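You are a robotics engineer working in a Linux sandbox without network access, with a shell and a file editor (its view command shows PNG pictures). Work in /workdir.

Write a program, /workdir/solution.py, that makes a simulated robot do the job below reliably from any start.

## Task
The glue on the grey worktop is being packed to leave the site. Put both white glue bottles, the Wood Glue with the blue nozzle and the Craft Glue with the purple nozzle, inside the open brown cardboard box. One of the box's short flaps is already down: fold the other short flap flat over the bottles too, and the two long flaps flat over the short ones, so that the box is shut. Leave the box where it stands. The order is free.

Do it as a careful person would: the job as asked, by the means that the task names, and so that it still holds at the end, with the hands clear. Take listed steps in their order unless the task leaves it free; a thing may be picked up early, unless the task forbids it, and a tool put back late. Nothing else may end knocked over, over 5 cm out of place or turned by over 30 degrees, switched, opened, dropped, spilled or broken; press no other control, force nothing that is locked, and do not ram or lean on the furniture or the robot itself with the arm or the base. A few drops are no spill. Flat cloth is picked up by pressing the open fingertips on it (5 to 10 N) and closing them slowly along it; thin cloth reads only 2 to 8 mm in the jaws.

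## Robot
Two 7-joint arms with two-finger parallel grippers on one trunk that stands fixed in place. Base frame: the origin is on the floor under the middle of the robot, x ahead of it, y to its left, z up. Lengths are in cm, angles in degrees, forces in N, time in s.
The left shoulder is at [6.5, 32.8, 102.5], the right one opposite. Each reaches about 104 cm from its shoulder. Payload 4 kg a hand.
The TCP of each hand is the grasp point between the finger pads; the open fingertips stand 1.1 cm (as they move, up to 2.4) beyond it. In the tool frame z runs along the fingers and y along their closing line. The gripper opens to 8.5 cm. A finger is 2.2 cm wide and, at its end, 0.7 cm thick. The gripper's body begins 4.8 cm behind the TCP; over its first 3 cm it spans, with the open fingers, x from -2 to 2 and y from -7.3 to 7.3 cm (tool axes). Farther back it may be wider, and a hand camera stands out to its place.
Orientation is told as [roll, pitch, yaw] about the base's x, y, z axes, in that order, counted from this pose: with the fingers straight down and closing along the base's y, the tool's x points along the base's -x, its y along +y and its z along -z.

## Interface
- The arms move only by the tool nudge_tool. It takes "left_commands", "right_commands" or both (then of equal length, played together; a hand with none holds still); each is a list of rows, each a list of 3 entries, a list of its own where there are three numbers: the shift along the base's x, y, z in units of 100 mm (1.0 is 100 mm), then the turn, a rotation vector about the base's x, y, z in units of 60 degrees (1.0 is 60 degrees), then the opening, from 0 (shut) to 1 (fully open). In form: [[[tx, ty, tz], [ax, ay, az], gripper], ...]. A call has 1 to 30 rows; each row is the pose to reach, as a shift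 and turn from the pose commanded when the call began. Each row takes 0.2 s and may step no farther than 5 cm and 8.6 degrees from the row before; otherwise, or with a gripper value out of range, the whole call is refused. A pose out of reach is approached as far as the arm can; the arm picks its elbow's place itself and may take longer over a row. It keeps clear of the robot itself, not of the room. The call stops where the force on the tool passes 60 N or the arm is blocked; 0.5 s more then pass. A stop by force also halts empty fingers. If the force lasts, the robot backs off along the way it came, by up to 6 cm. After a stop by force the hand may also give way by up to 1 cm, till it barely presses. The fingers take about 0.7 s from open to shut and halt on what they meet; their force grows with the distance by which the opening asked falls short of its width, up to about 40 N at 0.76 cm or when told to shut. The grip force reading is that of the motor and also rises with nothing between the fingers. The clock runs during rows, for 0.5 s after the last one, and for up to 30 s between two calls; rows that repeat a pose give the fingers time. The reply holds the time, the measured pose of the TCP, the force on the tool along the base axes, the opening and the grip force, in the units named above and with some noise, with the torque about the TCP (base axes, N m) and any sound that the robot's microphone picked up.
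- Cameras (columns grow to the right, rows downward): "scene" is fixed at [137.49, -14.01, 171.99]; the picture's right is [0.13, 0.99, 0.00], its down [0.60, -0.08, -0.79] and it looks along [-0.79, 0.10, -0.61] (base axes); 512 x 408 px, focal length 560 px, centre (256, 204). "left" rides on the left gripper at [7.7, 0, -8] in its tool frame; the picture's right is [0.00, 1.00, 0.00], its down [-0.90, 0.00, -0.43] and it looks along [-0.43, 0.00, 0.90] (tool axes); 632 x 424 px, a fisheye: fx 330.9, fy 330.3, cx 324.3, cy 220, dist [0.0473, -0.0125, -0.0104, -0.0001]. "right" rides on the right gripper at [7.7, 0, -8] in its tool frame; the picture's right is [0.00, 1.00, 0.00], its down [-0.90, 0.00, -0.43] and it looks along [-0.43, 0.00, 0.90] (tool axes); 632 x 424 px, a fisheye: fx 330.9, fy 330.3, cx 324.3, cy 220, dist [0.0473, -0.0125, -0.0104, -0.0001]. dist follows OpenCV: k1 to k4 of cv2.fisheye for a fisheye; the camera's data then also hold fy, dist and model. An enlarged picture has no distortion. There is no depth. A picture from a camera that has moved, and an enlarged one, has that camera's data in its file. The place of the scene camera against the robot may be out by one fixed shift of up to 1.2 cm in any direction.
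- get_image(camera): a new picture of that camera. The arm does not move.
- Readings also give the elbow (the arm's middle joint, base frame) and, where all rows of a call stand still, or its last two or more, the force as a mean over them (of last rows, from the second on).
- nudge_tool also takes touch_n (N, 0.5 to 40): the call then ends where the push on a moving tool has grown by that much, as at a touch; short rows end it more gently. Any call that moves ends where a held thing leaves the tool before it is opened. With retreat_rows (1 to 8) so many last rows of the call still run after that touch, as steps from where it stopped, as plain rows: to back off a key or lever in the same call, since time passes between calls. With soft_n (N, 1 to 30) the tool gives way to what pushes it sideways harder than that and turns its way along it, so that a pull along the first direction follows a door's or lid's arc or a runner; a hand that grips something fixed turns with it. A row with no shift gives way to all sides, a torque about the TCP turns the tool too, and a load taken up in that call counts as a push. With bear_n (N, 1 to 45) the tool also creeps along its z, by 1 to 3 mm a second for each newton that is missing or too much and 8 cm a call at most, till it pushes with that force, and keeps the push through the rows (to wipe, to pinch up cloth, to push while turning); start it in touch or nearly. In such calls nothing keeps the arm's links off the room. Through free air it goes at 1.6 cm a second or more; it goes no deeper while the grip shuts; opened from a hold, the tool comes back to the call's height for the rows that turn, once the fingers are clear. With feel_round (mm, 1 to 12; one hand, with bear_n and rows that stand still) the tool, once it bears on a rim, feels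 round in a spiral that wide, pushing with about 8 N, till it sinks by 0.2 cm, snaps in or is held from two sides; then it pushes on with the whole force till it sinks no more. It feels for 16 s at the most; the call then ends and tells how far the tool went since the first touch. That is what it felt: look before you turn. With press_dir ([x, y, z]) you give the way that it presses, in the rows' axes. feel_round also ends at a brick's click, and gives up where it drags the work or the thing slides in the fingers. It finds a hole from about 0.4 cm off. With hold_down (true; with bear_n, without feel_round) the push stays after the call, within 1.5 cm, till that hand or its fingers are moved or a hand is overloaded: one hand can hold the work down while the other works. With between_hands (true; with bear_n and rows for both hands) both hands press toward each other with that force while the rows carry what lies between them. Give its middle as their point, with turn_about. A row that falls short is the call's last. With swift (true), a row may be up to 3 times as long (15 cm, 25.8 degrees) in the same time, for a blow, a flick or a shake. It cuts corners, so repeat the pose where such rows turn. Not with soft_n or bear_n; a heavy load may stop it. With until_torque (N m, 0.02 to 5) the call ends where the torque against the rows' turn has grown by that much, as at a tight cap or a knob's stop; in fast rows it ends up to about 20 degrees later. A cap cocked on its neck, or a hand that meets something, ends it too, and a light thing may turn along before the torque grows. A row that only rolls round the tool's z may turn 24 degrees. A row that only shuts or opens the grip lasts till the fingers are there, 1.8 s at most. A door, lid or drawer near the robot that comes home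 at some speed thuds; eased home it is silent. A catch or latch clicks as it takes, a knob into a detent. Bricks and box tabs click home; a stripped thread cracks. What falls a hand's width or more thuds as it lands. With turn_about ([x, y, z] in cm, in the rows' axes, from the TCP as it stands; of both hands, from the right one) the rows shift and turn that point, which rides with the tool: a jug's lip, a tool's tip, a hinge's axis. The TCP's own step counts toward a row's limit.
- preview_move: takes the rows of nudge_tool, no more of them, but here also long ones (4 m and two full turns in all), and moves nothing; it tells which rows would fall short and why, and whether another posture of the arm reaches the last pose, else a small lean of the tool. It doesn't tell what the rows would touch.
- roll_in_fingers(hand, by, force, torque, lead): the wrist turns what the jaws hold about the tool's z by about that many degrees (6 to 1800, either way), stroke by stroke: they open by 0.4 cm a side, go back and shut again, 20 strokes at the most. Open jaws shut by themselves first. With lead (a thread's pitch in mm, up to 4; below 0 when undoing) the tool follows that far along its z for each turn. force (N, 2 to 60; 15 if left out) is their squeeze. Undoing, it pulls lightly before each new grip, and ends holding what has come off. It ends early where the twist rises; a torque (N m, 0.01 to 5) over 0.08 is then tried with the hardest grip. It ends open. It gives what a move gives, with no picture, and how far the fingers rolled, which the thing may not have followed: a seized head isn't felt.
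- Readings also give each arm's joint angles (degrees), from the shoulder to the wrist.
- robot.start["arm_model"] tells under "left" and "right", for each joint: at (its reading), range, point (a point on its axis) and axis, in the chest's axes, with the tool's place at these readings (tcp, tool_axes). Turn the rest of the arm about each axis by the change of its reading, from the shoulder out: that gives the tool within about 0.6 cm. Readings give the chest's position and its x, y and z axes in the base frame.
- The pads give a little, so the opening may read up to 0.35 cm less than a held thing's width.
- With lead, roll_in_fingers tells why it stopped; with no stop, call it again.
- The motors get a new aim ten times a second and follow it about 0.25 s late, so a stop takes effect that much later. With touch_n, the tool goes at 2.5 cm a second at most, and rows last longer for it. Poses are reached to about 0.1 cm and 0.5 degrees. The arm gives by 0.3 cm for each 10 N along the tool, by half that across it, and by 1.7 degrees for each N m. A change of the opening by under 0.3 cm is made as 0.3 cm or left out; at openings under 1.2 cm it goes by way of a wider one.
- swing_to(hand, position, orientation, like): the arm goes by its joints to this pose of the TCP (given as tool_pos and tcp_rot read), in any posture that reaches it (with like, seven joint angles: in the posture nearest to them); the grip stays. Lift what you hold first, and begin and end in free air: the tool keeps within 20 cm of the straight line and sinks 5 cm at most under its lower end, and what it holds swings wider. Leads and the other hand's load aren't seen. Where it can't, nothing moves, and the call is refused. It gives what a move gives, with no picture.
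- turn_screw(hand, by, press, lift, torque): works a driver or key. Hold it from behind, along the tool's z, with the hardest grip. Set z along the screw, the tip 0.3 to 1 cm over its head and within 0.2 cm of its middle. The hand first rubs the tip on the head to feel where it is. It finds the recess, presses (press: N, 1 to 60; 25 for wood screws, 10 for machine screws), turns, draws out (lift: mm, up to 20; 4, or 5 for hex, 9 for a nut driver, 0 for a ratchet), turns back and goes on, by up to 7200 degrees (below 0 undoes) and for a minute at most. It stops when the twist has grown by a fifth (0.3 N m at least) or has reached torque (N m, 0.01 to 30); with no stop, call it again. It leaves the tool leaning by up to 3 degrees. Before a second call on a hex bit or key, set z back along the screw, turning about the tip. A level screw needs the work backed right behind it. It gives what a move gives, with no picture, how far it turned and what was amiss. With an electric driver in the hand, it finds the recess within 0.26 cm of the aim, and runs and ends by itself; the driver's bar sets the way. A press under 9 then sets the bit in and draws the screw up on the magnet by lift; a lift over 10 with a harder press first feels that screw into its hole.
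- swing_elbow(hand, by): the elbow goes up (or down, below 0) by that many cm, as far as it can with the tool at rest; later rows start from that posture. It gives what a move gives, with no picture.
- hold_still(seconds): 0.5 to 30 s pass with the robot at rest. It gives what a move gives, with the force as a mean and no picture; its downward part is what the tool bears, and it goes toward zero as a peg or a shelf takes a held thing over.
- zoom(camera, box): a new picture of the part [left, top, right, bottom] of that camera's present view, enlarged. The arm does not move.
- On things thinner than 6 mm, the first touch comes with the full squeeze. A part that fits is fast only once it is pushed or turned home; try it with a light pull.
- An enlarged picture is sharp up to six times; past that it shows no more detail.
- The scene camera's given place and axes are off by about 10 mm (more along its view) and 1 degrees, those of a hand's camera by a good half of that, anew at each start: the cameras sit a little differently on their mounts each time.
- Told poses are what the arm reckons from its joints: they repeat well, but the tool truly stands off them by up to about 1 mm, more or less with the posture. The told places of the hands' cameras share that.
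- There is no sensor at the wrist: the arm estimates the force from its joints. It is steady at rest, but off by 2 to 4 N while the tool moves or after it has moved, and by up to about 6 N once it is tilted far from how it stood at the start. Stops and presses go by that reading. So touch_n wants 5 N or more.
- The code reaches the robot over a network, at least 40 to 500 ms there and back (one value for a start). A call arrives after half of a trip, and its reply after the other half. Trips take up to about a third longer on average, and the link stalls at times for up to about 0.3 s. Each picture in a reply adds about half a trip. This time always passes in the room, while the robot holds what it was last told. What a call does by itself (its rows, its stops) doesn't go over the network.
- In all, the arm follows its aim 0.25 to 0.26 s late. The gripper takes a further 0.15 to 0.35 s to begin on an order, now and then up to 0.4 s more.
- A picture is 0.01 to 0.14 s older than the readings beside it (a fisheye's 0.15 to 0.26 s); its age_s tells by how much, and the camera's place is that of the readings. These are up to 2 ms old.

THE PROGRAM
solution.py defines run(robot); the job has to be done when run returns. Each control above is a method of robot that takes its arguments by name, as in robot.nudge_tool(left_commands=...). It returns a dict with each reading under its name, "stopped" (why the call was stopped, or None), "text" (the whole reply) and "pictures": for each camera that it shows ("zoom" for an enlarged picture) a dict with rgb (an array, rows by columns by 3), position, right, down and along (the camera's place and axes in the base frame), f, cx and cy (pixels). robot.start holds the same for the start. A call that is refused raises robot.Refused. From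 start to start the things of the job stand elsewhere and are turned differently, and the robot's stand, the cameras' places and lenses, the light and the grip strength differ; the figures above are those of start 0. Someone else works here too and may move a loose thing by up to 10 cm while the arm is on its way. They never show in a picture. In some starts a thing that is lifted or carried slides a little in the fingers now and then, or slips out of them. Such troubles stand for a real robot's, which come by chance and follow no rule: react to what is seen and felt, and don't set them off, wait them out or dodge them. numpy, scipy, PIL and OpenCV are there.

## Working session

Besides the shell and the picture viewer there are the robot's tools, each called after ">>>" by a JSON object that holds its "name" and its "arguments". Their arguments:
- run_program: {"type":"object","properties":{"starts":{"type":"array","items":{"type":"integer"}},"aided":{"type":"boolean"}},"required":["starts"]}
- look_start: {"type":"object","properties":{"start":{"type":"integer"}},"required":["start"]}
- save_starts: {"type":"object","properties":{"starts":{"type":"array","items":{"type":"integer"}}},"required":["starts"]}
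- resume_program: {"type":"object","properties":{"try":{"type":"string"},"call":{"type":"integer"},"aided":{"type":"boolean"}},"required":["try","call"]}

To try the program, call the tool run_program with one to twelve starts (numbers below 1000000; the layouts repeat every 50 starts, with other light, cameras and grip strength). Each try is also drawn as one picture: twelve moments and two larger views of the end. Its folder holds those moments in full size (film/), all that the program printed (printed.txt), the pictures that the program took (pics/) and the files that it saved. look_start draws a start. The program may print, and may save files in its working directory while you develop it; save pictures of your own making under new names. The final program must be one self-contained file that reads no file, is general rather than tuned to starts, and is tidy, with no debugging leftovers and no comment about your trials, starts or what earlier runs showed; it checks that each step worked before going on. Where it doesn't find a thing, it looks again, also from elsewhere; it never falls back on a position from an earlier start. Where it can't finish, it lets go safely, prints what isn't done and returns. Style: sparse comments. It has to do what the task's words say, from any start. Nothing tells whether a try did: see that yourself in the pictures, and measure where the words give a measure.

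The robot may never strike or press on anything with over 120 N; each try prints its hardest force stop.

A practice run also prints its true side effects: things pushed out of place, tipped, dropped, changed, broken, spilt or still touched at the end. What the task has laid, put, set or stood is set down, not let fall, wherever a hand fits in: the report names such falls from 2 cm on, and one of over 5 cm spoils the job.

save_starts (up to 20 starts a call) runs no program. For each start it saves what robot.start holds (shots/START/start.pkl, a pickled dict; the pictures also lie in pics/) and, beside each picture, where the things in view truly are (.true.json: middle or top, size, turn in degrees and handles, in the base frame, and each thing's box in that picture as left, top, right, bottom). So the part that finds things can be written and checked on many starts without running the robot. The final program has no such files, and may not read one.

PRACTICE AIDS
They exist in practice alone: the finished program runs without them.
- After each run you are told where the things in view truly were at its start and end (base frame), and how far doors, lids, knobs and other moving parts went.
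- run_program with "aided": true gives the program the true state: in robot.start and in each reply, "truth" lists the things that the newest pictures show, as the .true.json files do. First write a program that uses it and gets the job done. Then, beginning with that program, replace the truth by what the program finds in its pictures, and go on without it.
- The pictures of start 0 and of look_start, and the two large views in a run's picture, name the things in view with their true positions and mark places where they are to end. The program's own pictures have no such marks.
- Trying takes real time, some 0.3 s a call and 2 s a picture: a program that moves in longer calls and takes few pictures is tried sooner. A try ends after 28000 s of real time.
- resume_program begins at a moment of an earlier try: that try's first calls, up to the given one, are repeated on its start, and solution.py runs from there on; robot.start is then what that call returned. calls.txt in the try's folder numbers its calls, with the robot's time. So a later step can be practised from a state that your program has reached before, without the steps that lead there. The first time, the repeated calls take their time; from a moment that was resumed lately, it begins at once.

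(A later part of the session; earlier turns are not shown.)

```bash
cd /workdir/dev; cat p2_plan.py
```

```text
# ---------------------------------------------------------------- planning

class Score:
    """Residuals of a batch of candidates; a fault of 1 or more rules one out."""

    def __init__(self, n):
        self.parts, self.fault = [], np.zeros(n)

    def cost(self, residual):
        self.parts.append(residual.reshape(len(self.fault), -1).astype(np.float32))

    def limit(self, excess, room, weight=1.0):
        x = np.maximum(excess / room, 0).reshape(len(self.fault), -1)
        self.cost(weight * (x + 5 * np.maximum(x - 0.7, 0)))
        self.fault = np.maximum(self.fault, x.max(1))

    def residuals(self):
        return np.concatenate(self.parts, 1)

    def total(self):
        return sum(np.einsum("ij,ij->i", p, p) for p in self.parts)


def optimise(judge, seeds, scale, keep=8, rounds=18):
    """Levenberg-Marquardt from the best seeds; gives values, cost and fault of the best result."""
    size = seeds.shape[1]
    cost = np.concatenate([judge(seeds[i:i + 300]).total() for i in range(0, len(seeds), 300)])
    order = np.argsort(cost)[:keep]
    best, cost, damping = seeds[order], cost[order], np.full(len(order), 3.0)
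    probes = np.vstack([np.zeros(size), 0.02 * np.diag(scale)])
    factors = np.array([0.1, 0.5, 3.0, 30.0])
    for turn in range(rounds):
        n, rows, before = len(best), np.arange(len(best)), cost
        r = judge((best[:, None] + probes).reshape(-1, size)).residuals().reshape(n, size + 1, -1)
        jac = (r[:, 1:] - r[:, :1]) / 0.02
        normal = (jac @ jac.transpose(0, 2, 1)).astype(float)
        slope = (jac @ r[:, 0, :, None]).astype(float)
        tries = damping[:, None] * factors
        steps = np.linalg.solve(normal[:, None] + tries[..., None, None] * np.eye(size), -slope[:, None])[..., 0]
        steps /= np.maximum(1, np.abs(steps).max(-1, keepdims=True) / 1.5)
        trials = best[:, None] + steps * scale
        costs = judge(trials.reshape(-1, size)).total().reshape(n, -1)
        pick = costs.argmin(1)
        better = costs[rows, pick] < cost
        best = np.where(better[:, None], trials[rows, pick], best)
        cost = np.minimum(costs[rows, pick], cost)
        damping = np.clip(np.where(better, tries[rows, pick], damping * 30), 0.05, 1e5)
        if turn > 3 and (before - cost).max() < 0.01 * cost.min():
            break
        if turn % 4 == 3 and n > 2:
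            order = np.argsort(cost)[:max(2, n * 2 // 3)]
            best, cost, damping = best[order], cost[order], damping[order]
    fault = judge(best).fault
    k = np.argmin(cost + 1e3 * (fault >= 1))
    return best[k], cost[k], fault[k]


def carried(poses, spheres):
    """Base-frame middles of tool-frame spheres, as [candidate, step, xyz, sphere]."""
    axes, middles = axes_of(poses).astype(np.float32), spheres[..., :3].astype(np.float32)
    turned = axes.reshape(len(poses), -1, 3) @ np.swapaxes(middles, -1, -2)
    return turned.reshape(*poses.shape[:2], 3, -1) + poses[..., :3, None].astype(np.float32)


def keep_clear(score, world, points, radii, margin=(3.0, 0.8), skip=None, floor=True):
    """margin: the gap that is wanted and the gap that is needed."""
    radii, (wanted, needed) = np.float32(radii), (np.float32(m) for m in margin)
    score.limit(wanted - (world.distance(points, skip) - radii), wanted - needed, 0.5)
    if floor:
        score.limit(0.8 - (points[..., 2, :] - radii - WORKTOP).min(-1), 0.8)
    if world.worktop is not None:
        score.limit(2.0 - (world.worktop.distance(points) - radii), 3.5, 0.8)


LINK_STOPS = np.array([0.0, 0.25, 0.45, 0.62, 0.8])


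def link_spheres(arm, elbows, wrists):
    fore = elbows[..., None] + (wrists - elbows)[..., None] * LINK_STOPS
    upper = elbows[..., None] + (arm.shoulder - elbows)[..., None] * LINK_STOPS[1:3]
    return np.concatenate([fore, upper], -1), np.array([6.5, 5.0, 4.8, 4.8, 4.8, 5.5, 5.5])


def judge_arm(score, arm, q, poses, world):
    """Reach, joint ranges and links along the paths; gives the joint angles."""
    wrists = poses[..., :3] - WRIST_BACK * axes_of(poses)[..., 2]
    stretch = np.linalg.norm(wrists - arm.shoulder, axis=-1)
    score.limit(stretch - (STRETCH - 2.2), 2.2)
    score.limit(36.0 - stretch, 8.0)
    joints, elbows = arm.follow(q, poses)
    beyond = np.maximum(joints - arm.range[:, 1], arm.range[:, 0] - joints)
    score.limit(np.degrees(beyond[..., [0, 1, 2, 4, 6]]) + 25, 21.0, 0.7)
    score.limit(np.degrees(beyond[..., 5]) + 12, 10.0, 0.7)
    score.cost(0.03 * np.maximum(20 - np.degrees(np.abs(joints[..., 5])), 0))
    score.cost(1.2 * np.diff(joints, axis=1))
    keep_clear(score, world, *link_spheres(arm, elbows, wrists), margin=(5.0, 1.5))
    return joints


def lead_in(arm, poses, steps=8):
    """Joint angles after a straight move to each of the poses."""
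    keys = np.stack([np.broadcast_to(arm.pose, poses.shape), poses], 1)
    return arm.follow(arm.q, between(keys, [steps]))[0][:, -1]


def easing(world, pose, spheres, steps, margin):
    """Margins that begin at the gaps a hand already has."""
    gap = world.distance(carried(pose[None, None], spheres))[0] - spheres[:, 3]
    short = np.maximum(margin[1] + 0.6 - gap, 0) * np.linspace(1, 0, steps)[:, None]
    return margin[0] - short, margin[1] - short


def plan_transit(arm, world, goal, rng):
    """Key poses from the arm's present pose to the goal, or None."""
    spheres = hand_spheres(arm.width)

    def keys_of(vias):
        ends = np.broadcast_to([arm.pose, goal], (len(vias), 2, 6))
        return np.concatenate([ends[:, :1], vias.reshape(len(vias), -1, 6), ends[:, 1:]], 1)

    def judge_poses(poses, stride):
        score = Score(len(poses))
        margin = easing(world, arm.pose, spheres, poses.shape[1], (3.5, 0.8))
        points = carried(poses, spheres)
        keep_clear(score, world, points, spheres[:, 3], margin)
        score.cost(0.05 * np.maximum(WORKTOP + 24 - (points[..., 2, :] - spheres[:, 3]).min(-1), 0))
        score.cost(0.08 * np.diff(poses, axis=1) * [1, 1, 1, 0.3, 0.3, 0.3])
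        judge_arm(score, arm, arm.q, poses[:, stride - 1::stride], world)
        return score

    def judge(vias):
        return judge_poses(between(keys_of(vias), [12, 18, 12]), 3)

    straight = np.array([arm.pose, goal])
    present_fault = judge_poses(arm.pose[None, None], 1).fault[0] + 0.02
    if judge_poses(finely(straight, 1.0)[None], 1).fault[0] < np.clip(present_fault, 0.35, 0.8):
        return straight
    for n in (200, 600, 1200):
        seeds = np.empty((n, 2, 6))
        for k, end in enumerate(straight):
            f = rng.uniform(0, 0.4, (n, 1)) ** 1.5
            size = rng.uniform(0, 1, (n, 1))
            seeds[:, k] = backed(end * (1 - f) + straight[1 - k] * f, size * rng.uniform(0, 22, (n, 1)))
            seeds[:, k] += size * rng.normal([0, 0, 10, 0, 8, 0], [6, 6, 7, 15, 12, 10], (n, 6))
        vias, _, _ = optimise(judge, seeds.reshape(n, -1), np.tile([4, 4, 4, 12, 12, 15], 2), n // 40, 14)
        keys = keys_of(vias[None])[0]
        if judge_poses(finely(keys)[None], 1).fault[0] < np.clip(present_fault, 1.0, 1.2):
            return keys
    return None


def plan_unfolding(arm, world, goal, rng):
    """Postures that lead from the arm's first posture to one with room to work."""
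    last = arm.roomy_posture(goal)
    spheres = hand_spheres(FULL_OPENING)

    def judge(vias):
        ends = np.broadcast_to([arm.q, last], (len(vias), 2, 7))
        q = between(np.concatenate([ends[:, :1], vias.reshape(-1, 2, 7), ends[:, 1:]], 1), [8, 8, 8])
        tcp, axes, points, _ = (v.reshape(*q.shape[:2], *v.shape[1:]) for v in arm.forward(q.reshape(-1, 7)))
        hand = axes @ spheres[:, :3].T + tcp[..., None]
        score = Score(len(q))
        keep_clear(score, world, hand, spheres[:, 3], (8.0, 1.0))
        keep_clear(score, world, *link_spheres(arm, points[:, :, 3], points[:, :, 5]), margin=(8.0, 2.0))
        score.limit(np.degrees(np.maximum(q - arm.range[:, 1], arm.range[:, 0] - q)) + 5, 6.0)
        score.cost(0.3 * np.maximum(arm.pose[2] + 2 - tcp[..., 2], 0))
        score.cost(0.1 * np.diff(tcp, axis=1))
        score.cost(3 * np.diff(q, axis=1, prepend=ends[:, :1]))
        return score

    line = np.r_[arm.q * 2 + last, arm.q + last * 2] / 3
    seeds = line + rng.normal(0, 0.3, (150, 14)) * np.linspace(0, 1, 150)[:, None]
    return np.vstack([optimise(judge, seeds, np.full(14, 0.2), 4, 12)[0].reshape(2, 7), last])


def plan_view(arm, world, target, rng, distance, pitch, aside=0.0, roll=0.0, baseline=0.0):
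    """A pose, or two a baseline apart, whose camera sees the target: `pitch` from straight down."""
    bearing = heading_of(target - arm.shoulder)
    spheres = hand_spheres(arm.width)
    wish = np.array([distance, bearing + aside, pitch, roll])
    cameras = np.array([[7.7, arm.side * y, -8.0] for y in {0.0, baseline}])

    def poses_for(v):
        sight = level(v[:, 1]) * np.sin(np.radians(v[:, 2:3])) - UP * np.cos(np.radians(v[:, 2:3]))
        pose = np.column_stack([target - v[:, :1] * sight, v[:, 1], v[:, 2] + 20, v[:, 3]])
        return shifted(pose[:, None], -cameras @ axes_of(pose).transpose(0, 2, 1)), pose[:, :3]

    def judge(v):
        poses, eyes = poses_for(v)
        score = Score(len(v))
        score.cost((v - wish) / [8, 25, 14, 20])
        keep_clear(score, world, carried(poses, spheres), spheres[:, 3], (7.0, 2.5))
        judge_arm(score, arm, lead_in(arm, poses[:, 0]), poses, world)
        if not world.box.holds(target - 3 * UP) or target[2] < WORKTOP + BOX_HEIGHT - 3:
            ray = target[:, None] + unit(eyes - target)[..., None] * np.arange(2.0, 36.0, 1.5)
            score.cost(np.maximum(3.5 - World(world.box).distance(ray), 0) * 0.4)
        return score

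    seeds = wish + rng.normal(0, 1, (200, 4)) * [8, 30, 15, 5] * np.linspace(0, 1, 200)[:, None]
    v, cost, fault = optimise(judge, seeds, np.array([4.0, 10, 8, 10]), 4, 8)
    return (poses_for(v[None])[0][0], cost) if fault < 1 else ([], np.inf)


def grasp_effort(arm, world, caps):
    """How hard it would be for the arm to take a standing bottle at each of these places."""
    spheres, efforts = hand_spheres(6.5), []
    for aside, tilt in ((0, 30), (0, 42), (25, 38), (-25, 38), (45, 35), (-45, 35)):
        grasp = np.c_[caps, heading_of(caps - arm.shoulder) + aside, np.tile([tilt, 0], (len(caps), 1))]
        poses = np.stack([backed(grasp, 12), backed(grasp, 6), grasp, shifted(backed(grasp, 6), 12 * UP)], 1)
        score = Score(len(caps))
        keep_clear(score, world, carried(poses, spheres), spheres[:, 3], (5.0, 1.0))
        judge_arm(score, arm, lead_in(arm, poses[:, 0]), poses, world)
        efforts.append(score.total() + (aside / 40) ** 2)
    return np.min(efforts, 0)


class Carry:
    """Taking a bottle with one arm and setting it down, in the box or at a spot on the worktop.

    A standing bottle is taken by its cap; a fallen one is taken by its body and either stood up
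    or laid down again. The values are the grasp's heading and tilt, the spot in the box's frame,
    the tool's turn on the way there and three poses in between.
    """
    SCALE = np.array([10, 6, 2.5, 2.5, 10, 4, 4] + [3, 3, 3, 10, 8] * 3, float)
    LEGS = [2, 8, 14, 10, 10, 2]
    HOVER, STANDOFF = 2.5, 11.0

    def __init__(self, arm, world, bottle, favoured=None, into_box=True, upright=True, flip=False):
        self.arm, self.world, self.bottle = arm, world, bottle
        self.favoured, self.into_box, self.upright, self.flip = favoured, into_box, upright, flip
        self.by_cap = bottle.standing()
        self.holding = None
        self.values, self.cost, self.fault = None, np.inf, np.inf
        self.hold_width = 2 * (CAP_RADIUS if self.by_cap else BOTTLE_HALF[0])
        self.least_width = 2 * (CAP_RADIUS if self.by_cap else BOTTLE_HALF[1]) - 0.6
        self.open_width = 6.5 if self.by_cap else FULL_OPENING

    def grasps(self, v):
        if self.holding is not None:
            return np.tile(self.holding, (len(v), 1))
        axis = self.bottle.axis
        pose = np.column_stack([np.zeros((len(v), 3)), v[:, :2], np.zeros(len(v))])
        plain, sign = axes_of(pose), -1 if self.flip else 1
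        roll = np.degrees(np.arctan2(sign * plain[..., 1] @ axis, sign * plain[..., 0] @ axis))
        usual = 0 if self.by_cap else wrap(heading_of(self.bottle.cap - self.arm.shoulder) - heading_of(sign * axis))
        pose[:, 5] = usual + wrap(roll - usual)
        along = plain[..., 2]
        if self.by_cap:
            return shifted(pose, self.bottle.cap - 0.65 * (along @ axis)[:, None] * axis - 0.9 * along)
        slope = np.abs(axes_of(pose)[:, 2, 1:2])
        return shifted(pose, self.bottle.at(7.0) + (0.3 + 2.0 * slope) * UP - 0.2 * along)

    def keys(self, v):
        """Key poses from the grasp to the set-down, and the bottle's turn between the two."""
        grasp = self.grasps(v)
        down = grasp.copy()
        down[:, 3:] += v[:, 4:7]
        turn = axes_of(down) @ axes_of(grasp).transpose(0, 2, 1)
        height = (7.0 if self.upright else BOTTLE_HALF[1]) + BOX_FLOOR * self.into_box
        middle = dot(turn, (self.bottle.at(7.0) - grasp[:, :3])[:, None])
        down[:, :3] = self.world.box.place(v[:, 2], v[:, 3], height) - middle
        vias = np.concatenate([v[:, 7:].reshape(-1, 3, 5), np.zeros((len(v), 3, 1))], 2)
        vias += np.stack([grasp, down, down], 1)
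        ends = [grasp, shifted(grasp, self.HOVER * UP), shifted(down, self.HOVER * UP), down]
        return np.concatenate([np.stack(ends[:2], 1), vias, np.stack(ends[2:], 1)], 1), turn

    def judge_load(self, score, poses, grasp, down, turn):
        world, bottle = self.world, self.bottle
        spheres, radii = bottle.spheres()[:, :3], bottle.spheres()[:, 3]
        load = carried(poses, (spheres - grasp[:, None, :3]) @ axes_of(grasp))
        from_start, from_end = (np.linalg.norm(poses[..., :3] - e[:, None, :3], axis=-1) for e in (grasp, down))
        leaving = np.clip(1.5 - from_start / 10, 0, 1)[..., None]
        short = np.maximum(2.2 - (world.distance(spheres.T) - radii), 0) * leaving
        keep_clear(score, World(world.box, world.capsules), load, radii, (3.4 - short, 1.0 - short), floor=False)
        lowest = (load[..., 2, :] - radii).min(-1) - WORKTOP
        score.limit(np.minimum(0.5 * np.minimum(from_start, from_end), 3) - 1 - lowest, 2.0, 0.6)
        if world.worktop is not None:
            short = np.maximum(2.0 - (world.worktop.distance(spheres.T) - radii), 0) * leaving
            score.limit(3.0 - short - (world.worktop.distance(load) - radii), 3.0, 0.8)
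            # over the worktop, away from its edge, in case it slips
            foot = load[..., 4]
            outside = ramp((np.abs(world.box.local(foot)[..., :2]) - BOX_HALF).max(-1), -3, 3)
            score.cost(0.045 * outside * np.maximum(np.clip(4 + lowest, 0, 18) - world.worktop.from_edge(foot), 0))
        axis = turn @ bottle.axis
        if self.by_cap:
            upward = dot(axes_of(poses)[..., 2, :], (bottle.axis @ axes_of(grasp))[:, None])
            score.limit(np.degrees(np.arccos(np.clip(upward, -1, 1))), 40.0, 0.6)
        if self.upright:
            score.limit(np.abs(axis - UP), 0.04)
        else:
            score.limit(np.abs(axis[:, 2]), 0.1)
            score.limit(np.abs(turn @ unit(np.cross(bottle.axis, UP)))[:, 2], 0.25)
            if not self.into_box:
                score.cost(np.cross(axis, unit(down[:, :3] - self.arm.shoulder))[:, 2])

    def judge(self, v, fine=False):
        keys, turn = self.keys(v)
        grasp, down = keys[:, 0], keys[:, -1]
        poses = finely(keys[0])[None] if fine else between(keys, self.LEGS)
        score, world = Score(len(v)), self.world
        shut, spread = hand_spheres(self.hold_width), hand_spheres(self.open_width)
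        keep_clear(score, world, carried(poses, shut), shut[:, 3], (3.0, 0.6))
        self.judge_load(score, poses, grasp, down, turn)
        score.limit(np.r_[1.0 if self.holding is None else -30.0, 2.0, 2.0] - v[:, 9::5], 1.0)
        score.cost(0.08 * np.diff(poses, axis=1) * [1, 1, 1, 0.3, 0.3, 0.3])
        free = [backed(down, d) for d in (0, 3, 6)]
        arm_path = [poses[:, ::1 if fine else 3], keys[:, -2:], free[-1][:, None]]
        q = self.arm.q
        if self.holding is None:
            approach = [backed(grasp, d) for d in np.linspace(self.STANDOFF, 0, 5)]
            free += approach
            arm_path.insert(0, np.stack(approach[::2], 1))
            q = lead_in(self.arm, approach[0])
            slant = angle_between(axes_of(grasp)[..., 2], -self.bottle.axis)
            if self.by_cap:
                score.limit(np.abs(slant - 35), 30.0 if self.into_box else 55.0, 1.2)
            else:
                score.limit(np.abs(axes_of(grasp)[:, 2, 1]), 0.42, 1.5)
                score.limit(np.abs(slant - 90) - 22, 22.0)
        keep_clear(score, world, carried(np.stack(free, 1), spread), spread[:, 3], (2.5, 0.3))
        judge_arm(score, self.arm, q, np.concatenate(arm_path, 1), world)
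        if self.into_box:
            score.limit(np.abs(v[:, 2:4]) - (BOX_HALF - 5), 2.0)
        else:
            score.limit(np.abs(v[:, 2:4] - self.favoured), 1.5)
        if self.favoured is not None:
            score.cost(0.3 * (v[:, 2:4] - self.favoured))
        return score

    def seeds(self, rng, n):
        box, shoulder = self.world.box, self.arm.shoulder
        v = np.zeros((n, len(self.SCALE)))
        v[:, 0] = heading_of(self.bottle.cap - shoulder) + rng.normal(0, 22 if self.by_cap else 35, n)
        v[:, 1] = rng.uniform(15, 52 if self.into_box else 85, n) if self.by_cap else rng.uniform(0, 45, n)
        v[:, 2:4] = rng.uniform([-5, -9], [13, 9], (n, 2)) if self.into_box else self.favoured
        grasp = self.grasps(v)
        spot = box.place(v[:, 2], v[:, 3], 0.0)
        v[:, 4] = heading_of(spot - shoulder) - grasp[:, 3] + rng.normal(0, 15, n)
        axis = self.bottle.axis
        top = axis if self.upright else unit(UP - axis[2] * axis)
        x, y, z = (top @ axes_of(grasp)).T
        v[:, 5] = np.degrees(np.arccos(np.clip(-z, -1, 1))) - grasp[:, 4]
        v[:, 6] = wrap(np.degrees(np.arctan2(-y, x)) - grasp[:, 5])
        way = (spot - grasp[:, :3])[:, :2]
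        if not self.into_box:
            v[:, 4] += rng.normal(0, 25, n)
            bend, rise = rng.normal(0, 4, (n, 2)), rng.uniform(2, 7 if self.by_cap else 12, n)
            over_the_box = rng.random(n) < 0.3
            rise[over_the_box] += 33
            bend[over_the_box] -= unit((spot - shoulder)[over_the_box, :2]) * 12
            for k, f in enumerate((0.25, -0.35, -0.1)):
                v[:, 7 + 5 * k:12 + 5 * k] = np.column_stack([f * way + bend, rise, f * v[:, 4:6]])
            return v
        inward = unit((spot - shoulder)[:, :2])
        lift, lean = rng.uniform(25, 40, n), rng.uniform(0, 20 if self.by_cap else 45, n)
        back = unit((shoulder - grasp[:, :3])[:, :2]) * rng.uniform(0, 22, (n, 1)) + rng.normal(0, 4, (n, 2))
        rise = np.maximum(lift * rng.uniform(0.5, 1, n) - (self.bottle.at(7.0)[2] - WORKTOP - 5), 3)
        v[:, 7:12] = np.column_stack([back, rise, np.zeros(n), lean])
        over = -unit(way) * rng.uniform(0, 22, (n, 1)) - inward * rng.uniform(0, 22, (n, 1))
        v[:, 12:17] = np.column_stack([over, lift, -v[:, 4] * rng.uniform(0, 0.4, n), lean])
        within = (box.opening() - spot)[:, :2] * rng.uniform(0, 1, (n, 1)) - inward * rng.uniform(0, 7, (n, 1))
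        v[:, 17:22] = np.column_stack([within, rng.uniform(14, 27, n), np.zeros(n), lean / 2])
        return v

    def solve(self, rng, n=900):
        seeds = self.seeds(rng, n) if n else self.values[None]
        if n and self.values is not None:
            seeds[0] = self.values
        self.values, self.cost, self.fault = optimise(self.judge, seeds, self.SCALE, max(1, n // 75), 22)
        if self.fault < 1:
            self.fault = self.judge(self.values[None], fine=True).fault[0]
        return self.fault < 1

    def path(self):
        return self.keys(self.values[None])[0][0]

    def bottle_at(self, pose):
        grasp = self.path()[0]
        turn = axes_of(pose) @ axes_of(grasp).T
        return Bottle(pose[:3] + turn @ (self.bottle.cap - grasp[:3]), turn @ self.bottle.axis)

    def delivered(self):
        return self.bottle_at(self.path()[-1])


def rank(plan):
    return plan.cost + 1e3 * (plan.fault >= 1)


def best_of(plans, rng, n=900):
    for plan in plans:
        plan.solve(rng, n)
    return min(plans, key=rank)


class Stroke:
    """Pushing a flap from its present angle to another, with the shut fingers or one open finger.

    The finger bears on the flap's face or, where the arm cannot get behind it, across an edge.
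    The values are, for each of four stages: the fingertip's place along the hinge and up the flap,
    and the tool's heading, tilt and roll.
    """
    SCALE = np.tile([1.5, 1.0, 10, 10, 15], 4).astype(float)
    RADIUS, STANDOFF = 1.1, 2.5

    def __init__(self, arm, world, flap, last, finger=0):
        self.arm, self.world, self.flap, self.finger = arm, world, flap, finger
        self.first, self.last = world.box.angles[flap], last
        self.width = FULL_OPENING if finger else 0.0
        self.tip = np.array([0, finger * (FULL_OPENING / 2 + 0.4), fingertip(self.width) - 1.0])
        self.values, self.cost, self.fault = None, np.inf, np.inf

    def contacts(self, v, steps):
        half, length = FLAPS[self.flap, 3:]
        stages = v.reshape(len(v), 4, 5)
        stages = np.concatenate([stages[:, :1], between(stages, [steps] * 3)], 1)
        angles = np.linspace(self.first, self.last, 3 * steps + 1)
        hinge, along, up, out = self.world.box.flap_frame(self.flap, angles)
        out = out * np.sign(self.first - self.last)
        s, r = stages[..., 0], stages[..., 1]
        poses = np.concatenate([np.zeros_like(stages[..., :3]), stages[..., 2:]], -1)
        axes = axes_of(poses)
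        d = axes[..., 2]
        rising = np.maximum(dot(d, out), 0)
        room = np.stack([half - np.abs(s), length - r])
        entering = np.maximum(np.stack([-np.sign(s) * (d @ along), -dot(d, up)]), 0.02)
        edge = np.argmin(room / entering, 0)[None]
        overlap, entering = (np.take_along_axis(a, edge, 0)[0] for a in (room, entering))
        purchase = np.maximum(entering / np.hypot(entering, rising), 0.3)
        off = np.clip(overlap / entering, 0, 4) * rising + (self.RADIUS + CARD / 2) / purchase
        poses[..., :3] = hinge + s[..., None] * along + r[..., None] * up + off[..., None] * out - axes @ self.tip
        # the finger comes in from beside the edge that it is to cross
        beside = np.where(edge[0, ..., None] == 0, np.sign(s)[..., None] * along, up)
        away = self.STANDOFF * unit(entering[..., None] * out + rising[..., None] * beside)
        before, after = shifted(poses[:, :1], away[:, :1]), shifted(poses[:, -1:], away[:, -1:])
        return (np.concatenate([before, poses, after], 1), np.r_[angles[0], angles, angles[-1]],
                room.min(0), r, purchase)

    def judge(self, v, steps=5):
        poses, angles, overlap, lever, purchase = self.contacts(v, steps)
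        score, world = Score(len(v)), self.world
        spheres = hand_spheres(self.width)
        fingers = spheres[:, 2] > -5
        points = carried(poses, spheres)
        margin = np.where(fingers, 1.0, 2.5), np.where(fingers, -0.1, 0.6)
        keep_clear(score, world, points, spheres[:, 3], margin, self.flap)
        rest = (np.arange(len(spheres)) > 3) | (spheres[:, 1] * self.finger < 0)
        gap = world.box.flap_distance(self.flap, *(points[..., i, rest] for i in range(3)), angles[:, None])
        score.limit(np.where(fingers, 0.2, 2.0)[rest] - (gap - spheres[rest, 3]), np.where(fingers, 0.9, 1.6)[rest], 0.5)
        score.limit(2.2 - overlap, 1.6)
        score.limit(10.0 - lever, 3.5)
        score.limit(1.0 - purchase, 0.55)
        if self.last <= FLAT:
            score.limit(poses[:, -2, 4] - 45, 25.0)
        score.cost(np.diff(v.reshape(-1, 4, 5), axis=1) * [0.15, 0.2, 0.02, 0.02, 0.015])
        score.cost(v[:, 4::5] * 0.004)
        tallest = np.clip(0.0, *sorted([self.first, self.last]))
        swept = World(world.box.with_angle(self.flap, tallest), world.capsules, world.worktop)
        judge_arm(score, self.arm, lead_in(self.arm, poses[:, 0], 10), poses, swept)
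        return score

    def solve(self, rng, n=900):
        half, length = FLAPS[self.flap, 3:]
        hinge = self.world.box.flap_frame(self.flap, np.float64(0))[0]
        v = np.empty((n, 4, 5))
        at_edge = rng.random(n) < 0.6
        v[..., 0] = np.where(at_edge, rng.choice([-1, 1], n) * (half - 1.6), rng.uniform(3 - half, half - 3, n))[:, None]
        v[..., 1] = length - 2.0
        f = np.linspace(0, 1, 4)
        turn = rng.uniform(-75, 75, (n, 1))
        v[..., 2] = heading_of(hinge - self.arm.shoulder) + turn * (1 - f * rng.uniform(0, 0.8, (n, 1)))
        v[..., 3] = rng.uniform(45, 105, (n, 1)) * (1 - f ** 2) + rng.uniform(35, 85, (n, 1)) * f ** 2
        v[..., 4] = rng.normal(80 * self.finger, 35, (n, 1))
        self.values, self.cost, self.fault = optimise(self.judge, v.reshape(n, -1), self.SCALE, n // 75, 22)
        if self.fault < 1:
            self.fault = self.judge(self.values[None], 12).fault[0]
        return self.fault < 1

    def path(self):
        return self.contacts(self.values[None], 12)[0][0]
```

```bash
cd /workdir/dev; cat p3_view.py p3_caps.py
```

```text
# ---------------------------------------------------------------- pictures

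MOUNT_SPREAD = np.array([0.4, 0.4, 0.8, 0.4, 0.4, 0.4])


def sample(image, pixels):
    flat = np.float32(pixels).reshape(-1, 2)
    parts = [cv2.remap(image, flat[None, i:i + 30000], None, cv2.INTER_LINEAR, borderMode=cv2.BORDER_REPLICATE)[0]
             for i in range(0, len(flat), 30000)]
    return np.concatenate(parts or [np.zeros((0, *image.shape[2:]))]).reshape(*pixels.shape[:-1], *image.shape[2:])


def hue_and_saturation(lab):
    return heading_of(lab[..., 1:]), np.hypot(lab[..., 1], lab[..., 2]) / (lab[..., 0] + 16)


def brownness(lab):
    hue, saturation = hue_and_saturation(lab)
    return ramp(np.abs(hue - 76), 26, 15) * ramp(saturation, 0.06, 0.14) * ramp(saturation, 0.68, 0.56)


class View:
    """A picture with its camera. A mount is the shift and turn by which a camera is off."""

    def __init__(self, picture, camera, mounts, robot_spheres):
        self.camera, self.mounts, self.robot_spheres = camera, mounts, robot_spheres
        self.rgb = np.ascontiguousarray(picture["rgb"], np.uint8)
        self.origin = np.array(picture["position"], float)
        self.axes = np.column_stack([picture[k] for k in ("right", "down", "along")]).astype(float)
        self.focal = np.array([picture["f"], picture.get("fy", picture["f"])], float)
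        self.centre = np.array([picture["cx"], picture["cy"]], float)
        self.size = np.array(self.rgb.shape[1::-1])
        self.dist = picture.get("dist")
        self.lab = cv2.cvtColor(cv2.GaussianBlur(np.float32(self.rgb) / 255, (0, 0), 0.7), cv2.COLOR_RGB2Lab)
        light = self.lab[..., :1] + 16
        tint = (self.lab[..., 1:] / light)[::4, ::4].reshape(-1, 2)
        greys = tint[(np.linalg.norm(tint, axis=1) < 0.14) & (light[::4, ::4].ravel() > 45)]
        if len(greys) > 800:
            self.lab[..., 1:] -= light * np.median(greys, axis=0)

    def frame(self, mount=None):
        mount = self.mounts[self.camera] if mount is None else mount
        turn = Rotation.from_rotvec(mount[3:], degrees=True).as_matrix()
        return self.origin + self.axes @ mount[:3], self.axes @ turn

    @property
    def eye(self):
        return self.frame()[0]

    def bend(self, angle):
        return angle * np.polyval([*self.dist[::-1], 1.0], angle * angle)

    def project(self, points, mount=None):
        eye, axes = self.frame(mount)
        p = (points - eye) @ axes
        if self.dist is None:
            return p[..., :2] / np.maximum(p[..., 2:], 1e-3) * self.focal + self.centre
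        radius = np.maximum(np.linalg.norm(p[..., :2], axis=-1, keepdims=True), 1e-9)
        angle = np.minimum(np.arctan2(radius, p[..., 2:]), 1.45)
        return p[..., :2] / radius * self.bend(angle) * self.focal + self.centre

    def rays(self, pixels):
        p = (pixels - self.centre) / self.focal
        if self.dist is not None:
            radius = np.maximum(np.linalg.norm(p, axis=-1, keepdims=True), 1e-9)
            angles = np.linspace(0, 1.45, 400)
            p = p / radius * np.tan(np.interp(radius, self.bend(angles), angles))
        return unit(np.concatenate([p, np.ones_like(p[..., :1])], -1)) @ self.frame()[1].T

    def within(self, pixels, border=2):
        return ((pixels > border) & (pixels < self.size - 1 - border)).all(-1)

    def behind(self, points, spheres):
        middles, radii = spheres[:, :3] - self.eye, spheres[:, 3]
        sight = points - self.eye
        nearest = unit(sight) @ middles.T
        along = np.clip(nearest, 0, np.linalg.norm(sight, axis=-1)[..., None])
        return (dot(middles, middles) - 2 * along * nearest + along ** 2 < radii ** 2).any(-1)

    def shows(self, points, box, slack=0.8):
        sight = points - self.eye
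        return (self.within(self.project(points)) & ~self.behind(points, self.robot_spheres)
                & (box.first_hit(self.eye, unit(sight)) > np.linalg.norm(sight, axis=-1) - slack))


# ---------------------------------------------------------------- finding the box

class Outline:
    """Points on the edges that the box should show in a view, and where the picture has them."""

    def __init__(self, view, box, parts=range(5), spacing=1.2):
        eye, rows = view.eye, []
        middles, frames, halves = box.slabs()
        for part in parts:
            half, seen_from = halves[part], (eye - middles[part]) @ frames[part]
            for i, j, k in ((0, 1, 2), (1, 2, 0), (2, 0, 1)):
                for sj, sk in ((1, 1), (1, -1), (-1, 1), (-1, -1)):
                    if half[i] > 1 and (sj * seen_from[j] > half[j]) != (sk * seen_from[k] > half[k]):
                        row = np.zeros((int(2 * half[i] / spacing), 5))
                        row[:, i] = np.linspace(0.8 - half[i], half[i] - 0.8, len(row))
                        row[:, [j, k, 3, 4]] = sj * half[j], sk * half[k], part, i
                        rows.append(row)
        rows = np.vstack(rows)
        self.view, self.local, self.part = view, rows[:, :3], rows[:, 3].astype(int)
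        points = self.points(box)
        tangents = frames[self.part, :, rows[:, 4].astype(int)]
        outward = unit(np.cross(tangents, points - eye))
        outward *= np.sign(dot(outward, points - middles[self.part]))[:, None]
        self.pixels = view.project(points)
        along = unit(view.project(points + 0.2 * tangents) - self.pixels)
        self.normals = along[:, ::-1] * [1, -1]
        self.normals *= np.sign(dot(self.normals, view.project(points + 0.2 * outward) - self.pixels))[:, None]
        distance = np.linalg.norm(points - eye, axis=1)
        behind = box.first_hit(eye, unit(points + 0.9 * outward - eye)) - distance
        keep = view.shows(points, box) & (behind > 2.5) & view.within(self.pixels, 6)
        self.trust = np.where(behind > 200, 1.0, 0.5)
        for name in ("local", "part", "pixels", "normals", "trust"):
            setattr(self, name, getattr(self, name)[keep])

    def points(self, box):
        middles, frames, _ = box.slabs()
        return middles[self.part] + np.einsum("nij,nj->ni", frames[self.part], self.local)

    def match(self, reach):
        """The offset of the likeliest edge along each normal, and how clear that edge is."""
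        self.reach, steps = reach, np.arange(-reach - 4, reach + 5)
        line = self.pixels[:, None] + steps[:, None] * self.normals[:, None]
        side = 1.2 * self.normals[:, None, ::-1] * [1, -1]
        lab = sum(sample(self.view.lab, line + k * side) for k in (-1, 0, 1)) / 3
        change = (lab[:, 2:-4] - lab[:, 4:-2]) * [0.6, 1, 1]
        contrast = np.linalg.norm(change, axis=-1)
        brown = brownness(lab)
        inner, outer = brown[:, :-6], brown[:, 6:]
        clear = contrast / (contrast + 4) * (0.15 + 0.85 * inner) * (1 - 0.4 * outer * (self.trust[:, None] > 0.9))
        peak = (contrast[:, 1:-1] >= contrast[:, :-2]) & (contrast[:, 1:-1] >= contrast[:, 2:])
        best = np.argmax(peak * clear[:, 1:-1] * np.exp(-0.5 * (steps[4:-4] / (1.2 * reach)) ** 2), 1)
        rows = np.arange(len(best))
        a, b, c = (contrast[rows, best + k] for k in range(3))
        self.offsets = best - reach + np.clip(0.5 * (c - a) / np.maximum(2 * b - a - c, 1e-6), -0.5, 0.5)
        self.clarity = peak[rows, best] * ramp(clear[rows, best + 1], 0.1, 0.5)
        return self

    def found(self):
        return self.clarity * ramp(np.abs(self.offsets) / self.reach, 0.73, 0.4)

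    def misses(self, box, mount):
        return dot(self.view.project(self.points(box), mount) - self.pixels, self.normals) - self.offsets


def fit_box(views, box, spread, reaches, cameras=()):
    """Fits the box, and the mounts of these cameras, to the edges in the views."""
    mounts = views[0].mounts
    values = np.concatenate([box.values()] + [mounts[c] for c in cameras])
    prior = np.r_[box.values(), np.zeros(6 * len(cameras))]
    spread = np.concatenate([spread] + [MOUNT_SPREAD * (2.2 if c == "scene" else 1) for c in cameras])

    def misses(v, outlines):
        tried = dict(mounts, **dict(zip(cameras, v[7:].reshape(-1, 6))))
        return np.concatenate([o.misses(Box(*v[:3], v[3:7]), tried[o.view.camera]) for o in outlines])

    for reach in reaches:
        outlines = [Outline(view, box).match(reach) for view in views]
        trust = np.concatenate([o.trust * o.clarity for o in outlines])
        miss = misses(values, outlines)
        jac = np.column_stack([misses(values + 0.01 * e, outlines) - miss for e in np.eye(len(values))]) / 0.01
        step = np.zeros(len(values))
        for width in np.geomspace(reach, max(0.8, reach / 6), 8):
            weight = trust / (1 + ((miss + jac @ step) / width) ** 2) ** 2 / (2 + width ** 2)
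            step = -np.linalg.solve((jac.T * weight) @ jac + np.diag(spread ** -2.0),
                                    jac.T @ (weight * miss) + (values - prior) / spread ** 2)
        values = values + step
        values[3:7] = np.clip(values[3:7], FLAT, FULLY_OPEN)
        box = Box(*values[:3], values[3:7])
        mounts.update(zip(cameras, values[7:].reshape(-1, 6)))
    return box


def agreement(views, box, parts=range(5), reach=3):
    """How many of the box's expected edge points the views show, and how many there are."""
    outlines = [Outline(view, box, parts).match(reach) for view in views]
    return sum(o.found() @ o.trust for o in outlines), sum(o.trust.sum() for o in outlines)


def merit(views, box, parts=range(5), reach=3):
    found, expected = agreement(views, box, parts, reach)
    return found - 0.35 * expected


def likely_boxes(view, like, places, yaws, count):
    """The places and turns at which a box with these flap angles best fits the brown in a view."""
    lab = cv2.GaussianBlur(view.lab, (0, 0), 1.5)
    brown = np.float32(brownness(view.lab))
    places = places[sample(cv2.GaussianBlur(brown, (0, 0), 12), view.project(places + 20 * UP)) > 0.15]
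    brown = cv2.GaussianBlur(brown, (0, 0), 1.5)
    middles, frames, halves = Box(0, 0, 0, like.angles).slabs()
    run = np.linspace(-0.8, 0.8, 6)
    rim = np.array([(s, 1, 0, 1) for s in run] + [(e, s, e, 0) for e in (1, -1) for s in run[::2] + 0.2])
    pairs = np.concatenate([middles[f] + (rim[:, :2] * halves[f, :2] + d * rim[:, 2:])[None] @ frames[f, :, :2].T
                            for f in range(4) for d in (-1.6, 1.6)]).reshape(4, 2, -1, 3)
    scores = []
    for yaw in yaws:
        pixels = view.project((pairs @ Box(0, 0, yaw).axes.T)[None] + (places * [1, 1, 0])[:, None, None, None])
        b, colour = sample(brown, pixels), sample(lab, pixels)
        step = np.linalg.norm((colour[:, :, 0] - colour[:, :, 1]) * [0.6, 1, 1], axis=-1)
        scores.append((b[:, :, 0] * (0.7 + ramp(step, 2, 14) - 0.3 * b[:, :, 1]) * view.within(pixels[:, :, 0])).mean((1, 2)))
    scores, boxes = np.array(scores), []
    while len(boxes) < count and scores.size and scores.max() > 0:
        turn, place = np.unravel_index(np.argmax(scores), scores.shape)
        boxes.append(Box(*places[place, :2], yaws[turn], like.angles))
        scores[np.ix_(np.abs(wrap(yaws - yaws[turn])) < 18, np.linalg.norm(places - places[place], axis=1) < 6)] = 0
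    return boxes


def search_box(views, like, centre, radius, yaws, cameras=()):
    """The best-fitting box within that radius, and the share of its edges that is seen."""
    grid = np.arange(-radius, radius + 1, 2.0)
    places = np.stack(np.broadcast_arrays(centre[0] + grid[:, None], centre[1] + grid, WORKTOP), -1).reshape(-1, 3)
    mounts = views[0].mounts
    before, best = dict(mounts), (0.0, None, dict(mounts))
    for box in [box for view in views[:2] for box in likely_boxes(view, like, places, yaws, 8 // len(views[:2]))]:
        box = fit_box(views, box, np.array([4, 4, 8, 1, 1, 1, 0.1]), (14, 9, 6, 4), cameras)
        found, expected = agreement(views, box)
        best = max(best, (found / (expected + 20), box, dict(mounts)), key=lambda item: item[0])
        mounts.update(before)
    mounts.update(best[2])
    return best[:2]


# ---------------------------------------------------------------- finding the bottles

BOTTLES = {"Wood Glue": -82.0, "Craft Glue": -52.0}  # hue of the cap
# height and radius of the rims that make up the outline of cap and nozzle
CAP_RIMS = np.array([[13.3, CAP_RADIUS], [14.75, CAP_RADIUS], [17.5, 0.3]])
COMPASS = level(np.arange(0, 360, 20.0))[:, :2]


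class Blob:
    """A patch of a cap's colour, by how far it reaches in each direction of the compass."""

    def __init__(self, view, pixels, box):
        self.view, self.pixel = view, pixels.mean(0)
        self.ray = view.rays(self.pixel)
        pixel_angle = np.sqrt(np.linalg.norm(np.cross(*(view.rays(self.pixel + np.eye(2)) - self.ray))))
        self.distance = np.sqrt(7.5 / len(pixels)) / pixel_angle
        self.guess = view.eye + self.distance * self.ray
        self.tolerance = 0.45 + 0.045 / (self.distance * pixel_angle)
        farthest = pixels[np.argmax(pixels @ COMPASS.T, 0)]
        self.extent = dot(farthest, COMPASS) + 0.5
        # the cap may go on where it fades into shadow or passes behind something
        beyond = farthest + 3 * COMPASS
        light = view.lab[..., 0]
        fading = sample(light, beyond) < min(0.6 * np.median(sample(light, pixels)), 16)
        hidden = box.first_hit(view.eye, view.rays(beyond)) < 0.85 * self.distance - 2
        self.sure = view.within(beyond) & ~fading & ~hidden

    def misses(self, rims):
        miss = (self.view.project(rims) @ COMPASS.T).max(1) - self.extent
        return np.where(self.sure | (miss < 0), miss, 0.4 * np.log1p(np.abs(miss) / self.tolerance) * self.tolerance)


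def cap_blobs(view, name, box):
    hue, saturation = hue_and_saturation(view.lab)
    chroma = view.lab[..., 1:] @ level(BOTTLES[name])[:2]
    mask = np.uint8((np.abs(hue - BOTTLES[name]) < 14) & (saturation > 0.33) & (chroma > 6))
    labels, _ = ndimage.label(cv2.morphologyEx(mask, cv2.MORPH_CLOSE, np.ones((3, 3))))
    blobs = []
    for k, window in enumerate(ndimage.find_objects(labels), 1):
        window = tuple(slice(max(s.start - 3, 0), s.stop + 3) for s in window)
        core, strength = labels[window] == k, chroma[window]
        if core.sum() >= 15:
            patch = ndimage.binary_dilation(core, iterations=2) & (strength > 0.45 * ndimage.maximum_filter(strength, 5))
            patch = ndimage.binary_opening(patch & (strength > 0.25 * np.median(strength[core])), np.ones((2, 2)))
            if patch.sum() >= 15:
                blobs.append(Blob(view, np.argwhere(patch)[:, ::-1] + [window[1].start, window[0].start], box))
    return sorted(blobs, key=lambda blob: blob.distance)


def rim_points(caps, axes):
    a = unit(np.cross(axes, [0.53, 0.61, 0.59]))
    ring = COMPASS[:, :1] * a[:, None] + COMPASS[:, 1:] * np.cross(axes, a)[:, None]
    return np.concatenate([(caps + (h - CAP_HEIGHT) * axes)[:, None] + r * ring for h, r in CAP_RIMS], 1)


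def soften(residual, width):
    return residual / (1 + (residual / width) ** 2) ** 0.3


def fit_cap(blobs, seeds, expect):
    """The bottle whose cap best explains the blobs, and the misfit in each view."""
    def judge(v):
        score, axes = Score(len(v)), unit(v[:, 3:])
        score.cost(10 * (np.linalg.norm(v[:, 3:], axis=1) - 1))
        score.cost(expect(v[:, :3], axes))
        rims = rim_points(v[:, :3], axes)
        for blob in blobs:
            score.cost(0.6 * soften(blob.misses(rims) / blob.tolerance, 1.5))
        return score

    v = optimise(judge, seeds, np.array([0.6, 0.6, 0.6, 0.2, 0.2, 0.2]), min(5, len(seeds)), 16)[0]
    rims = rim_points(v[None, :3], unit(v[None, 3:]))
    misfits = [np.hypot(np.sqrt(np.mean(blob.misses(rims) ** 2)) / blob.tolerance, 2 * (1 - blob.sure.mean()))
               for blob in blobs]
    return Bottle(v[:3], v[3:]), misfits


def at_rest(box):
    """Leans a fit toward a bottle that stands or lies on the worktop or in the box."""
    def expect(caps, axes):
        above = caps[:, 2] - WORKTOP - BOX_FLOOR * box.holds(caps)
        standing = np.c_[(above - CAP_HEIGHT) / 0.2, (axes - UP) / 0.02]
        lying = np.c_[(above - 2.4) / 0.6, axes * [0, 0, 16]]
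        off = np.where((dot(standing, standing) < 20 * dot(lying, lying))[:, None], standing, lying)
        return off / np.sqrt(1 + dot(off, off) / 12)[:, None]
    return expect


def crossing(a, b):
    """Where the sight lines to two blobs meet, if they can be of the same cap."""
    depths = np.linalg.lstsq(np.c_[a.ray, -b.ray], b.view.eye - a.view.eye, rcond=None)[0]
    if np.linalg.norm(b.view.eye - a.view.eye) < 0.06 * a.distance or abs(a.ray @ b.ray) > 0.999:
        depths = np.array([a.distance, (a.guess - b.view.eye) @ b.ray])
    ends = [blob.view.eye + depth * blob.ray for blob, depth in zip((a, b), depths)]
    sizes = depths / [a.distance, b.distance]
    return np.mean(ends, 0) if np.linalg.norm(ends[0] - ends[1]) < 1.5 and 0.55 < min(sizes) <= max(sizes) < 1.3 else None


def sightings(name, views, box):
    """The bottles that these views may show, as (score, bottle), the likeliest first."""
    def plausible(blob):
        nearer = blob.view.eye + 0.6 * blob.distance * blob.ray
        return np.linalg.norm(nearer[:2]) < 125 and WORKTOP - 3 < nearer[2] and blob.guess[2] < WORKTOP + 45

    blobs = [list(filter(plausible, cap_blobs(view, name, box)))[:6] for view in views]
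    axes = np.vstack([UP, level(np.arange(0.0, 360, 30))])
    used, found = set(), []
    for blob in sorted((blob for some in blobs for blob in some), key=lambda blob: blob.distance)[:24]:
        if blob in used:
            continue
        group, places = [blob], [blob.guess]
        for some in blobs:
            matches = [(other, crossing(blob, other)) for other in some if other.view is not blob.view]
            matches = [match for match in matches if match[1] is not None]
            if matches:
                other, place = min(matches, key=lambda match: np.linalg.norm(match[1] - blob.guess))
                group.append(other)
                places.append(place)
        middle = np.median(places[len(places) > 1:], axis=0)
        bottle, misfits = fit_cap(group, np.c_[middle - 0.4 * axes, axes], at_rest(box))
        fitting = [(other, misfit) for other, misfit in zip(group, misfits) if misfit < 2.0]
        used.update(other for other, _ in fitting)
        points = np.array([bottle.cap, bottle.at(16.0)])
        wanting = [view for view in views if view.shows(points, box).all() and all(b.view is not view for b in group)]
        uneasy = np.linalg.norm(at_rest(box)(bottle.cap[None], bottle.axis[None])) > 2.5
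        score = sum((1 - 0.3 * misfit) * np.clip(45 / other.distance, 0.4, 2.0) for other, misfit in fitting)
        score -= 0.4 * len(wanting) + 0.5 * uneasy + 0.15 * (not bottle.standing())
        if score > 0 and WORKTOP < bottle.cap[2] < WORKTOP + 42 and np.linalg.norm(bottle.cap[:2]) < 130:
            if bottle.standing() and not uneasy:
                bottle.axis = UP
            found.append((score, bottle))
    return sorted(found, key=lambda item: -item[0])


def held_bottle(name, view, box, expected, closing):
    """Where the picture shows a bottle that may have slid or turned between the pads, or None."""
    pixel = view.project(expected.cap)
    blobs = [blob for blob in cap_blobs(view, name, box) if np.linalg.norm(blob.pixel - pixel) < 110 and blob.distance < 24]
    if not blobs:
        return None

    def expect(caps, axes):
        moved, turned = caps - expected.cap, axes - expected.axis
        return np.c_[moved / 1.2, turned / 0.06, moved @ closing / 0.4, turned @ closing / 0.03]

    seeds = np.array([np.r_[expected.cap - slide * expected.axis, expected.axis] for slide in (0, 1.5)])
    bottle, misfits = fit_cap(blobs[:1], seeds, expect)
    return bottle if misfits[0] < 2.0 else None


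# ---------------------------------------------------------------- what else is on the worktop

def stereo_points(a, b, box, bottles):
    """Points on what two views from side by side both show, but for the box and the bottles."""
    right = unit(b.eye - a.eye)
    down = unit(np.cross(a.axes[:, 2], right))
    columns, rows = np.meshgrid(np.arange(-400.0, 330) / 260, np.arange(-200.0, 170) / 260)
    rays = columns[..., None] * right + rows[..., None] * down + np.cross(right, down)
    pixels = [view.project(view.eye + rays) for view in (a, b)]
    images = [sample(cv2.GaussianBlur(view.rgb, (0, 0), 0.8), p) for view, p in zip((a, b), pixels)]
    matcher = cv2.StereoSGBM_create(0, 80, 7, 1200, 9000, 1, 31, 12, 250, 1, cv2.STEREO_SGBM_MODE_HH4)
    disparity = matcher.compute(*images) / 16
    rays, disparity, pixels = rays[::2], disparity[::2], pixels[0][::2]
    coarse = unit(rays[::2, ::4])
    spheres = np.vstack([a.robot_spheres] + [bottle.spheres() for bottle in bottles])
    known = ndimage.binary_dilation((box.first_hit(a.eye, coarse) < 200) | a.behind(a.eye + 90 * coarse, spheres), iterations=2)
    known = known.repeat(2, 0).repeat(4, 1)[:rays.shape[0], :rays.shape[1]]
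    valid = (disparity > 8) & a.within(pixels, 6) & ~known
    rays, disparity, span = rays[valid], disparity[valid], 260 * np.linalg.norm(b.eye - a.eye)
    # the worktop's known height takes out the small turn between the two views
    excess = disparity - span * rays[:, 2] / (WORKTOP - a.eye[2])
    level_with, offset = np.abs(excess) < 2.5, 0.0
    terms = np.c_[np.ones(len(rays)), rays @ right, rays @ down]
    if level_with.sum() > 3000:
        offset = np.median(excess[level_with])
        for width in (1.0, 0.6, 0.4):
            level_with = np.abs(excess - offset) < width
            offset = terms @ np.linalg.lstsq(terms[level_with], excess[level_with], rcond=None)[0]
    points = a.eye + rays * (span / (disparity - offset))[:, None]
    points = points[(points[:, 2] > WORKTOP - 1.5) & (points[:, 2] < WORKTOP + 34)]
    return points[b.within(b.project(points), 6) & ~b.behind(points, b.robot_spheres)]


class Worktop:
    """A map of the bare worktop and of the other things on it."""
    CELL, CELLS, LAYERS = 2.0, 140, 24

    def __init__(self):
        self.heights = np.zeros((self.CELLS, self.CELLS))
        self.bare = np.zeros((self.CELLS, self.CELLS), bool)
        self.gaps = self.inland = None

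    def cell(self, coordinate):
        return coordinate / self.CELL + self.CELLS / 2

    def add(self, points, world):
        """Takes in seen points, but for those on the things that the world already holds."""
        points = points[(np.linalg.norm(points[:, :2], axis=1) < 135) & (world.distance(points.T) > 2.2)]
        cells = tuple(np.rint(self.cell(points[:, :2])).astype(int).T)
        counts = np.zeros((self.CELLS, self.CELLS, self.LAYERS))
        np.add.at(counts, cells + (np.rint(np.maximum(points[:, 2] - WORKTOP - 0.3, 0) / self.CELL).astype(int),), 1)
        solid = (counts >= 5) & (ndimage.uniform_filter(counts * (np.arange(self.LAYERS) > 0), 3) * 27 >= 30)
        groups, _ = ndimage.label(ndimage.binary_dilation(solid & (np.arange(self.LAYERS) > 0)), np.ones((3, 3, 3)))
        solid &= np.isin(groups, groups[..., :4]) | (np.bincount(groups.ravel()) > 90)[groups]
        heights = (solid * np.arange(self.LAYERS)).max(2) * self.CELL
        seen = (heights > 0) | (counts[..., 0] >= 4)
        self.heights[seen], self.bare[seen] = heights[seen], heights[seen] == 0
        taken = np.nonzero(self.heights)
        tops = np.vstack([(np.array(taken) - self.CELLS / 2) * self.CELL, WORKTOP + self.heights[taken]])
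        self.heights[taken] *= world.distance(tops) > 1.5
        filled = (np.arange(self.LAYERS) * self.CELL <= self.heights[..., None]) & (self.heights[..., None] > 0)
        self.gaps = np.float32(ndimage.distance_transform_edt(~filled) - 0.3) * self.CELL if filled.any() else None
        top = np.argwhere(ndimage.binary_opening(self.bare, np.ones((2, 2))))
        corners = self.cell(world.box.place(*(BOX_HALF * [[1, 1], [1, -1], [-1, 1], [-1, -1]]).T, 0.0)[:, :2])
        hull = cv2.convexHull(np.int32(np.vstack([top, corners]))[:, ::-1].copy())
        inside = cv2.fillConvexPoly(np.zeros(self.bare.shape, np.uint8), hull, 1)
        self.inland = self.CELL * (ndimage.distance_transform_edt(inside) - ndimage.distance_transform_edt(1 - inside))

    def distance(self, points):
        """From the other things, for points laid out as [..., xyz, n]."""
        x, y, z = (points[..., i, :] for i in range(3))
        gap, low = np.full(x.shape, 20, np.float32), z < WORKTOP + self.heights.max() + 9
        if self.gaps is not None:
            gap[low] = ndimage.map_coordinates(self.gaps, [self.cell(x[low]), self.cell(y[low]), (z[low] - WORKTOP) / self.CELL],
                                               order=1, mode="nearest")
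        return gap

    def from_edge(self, points):
        return ndimage.map_coordinates(self.inland, np.moveaxis(self.cell(points[..., :2]), -1, 0), order=1, mode="nearest")

    def free(self, points):
        """Whether a bottle could stand there."""
        roomy = ndimage.uniform_filter(np.float32(self.bare), 5)
        cells = self.cell(points[:, :2]).T
        return (ndimage.map_coordinates(roomy, cells, order=1) > 0.6) & (self.from_edge(points) > 7)
```

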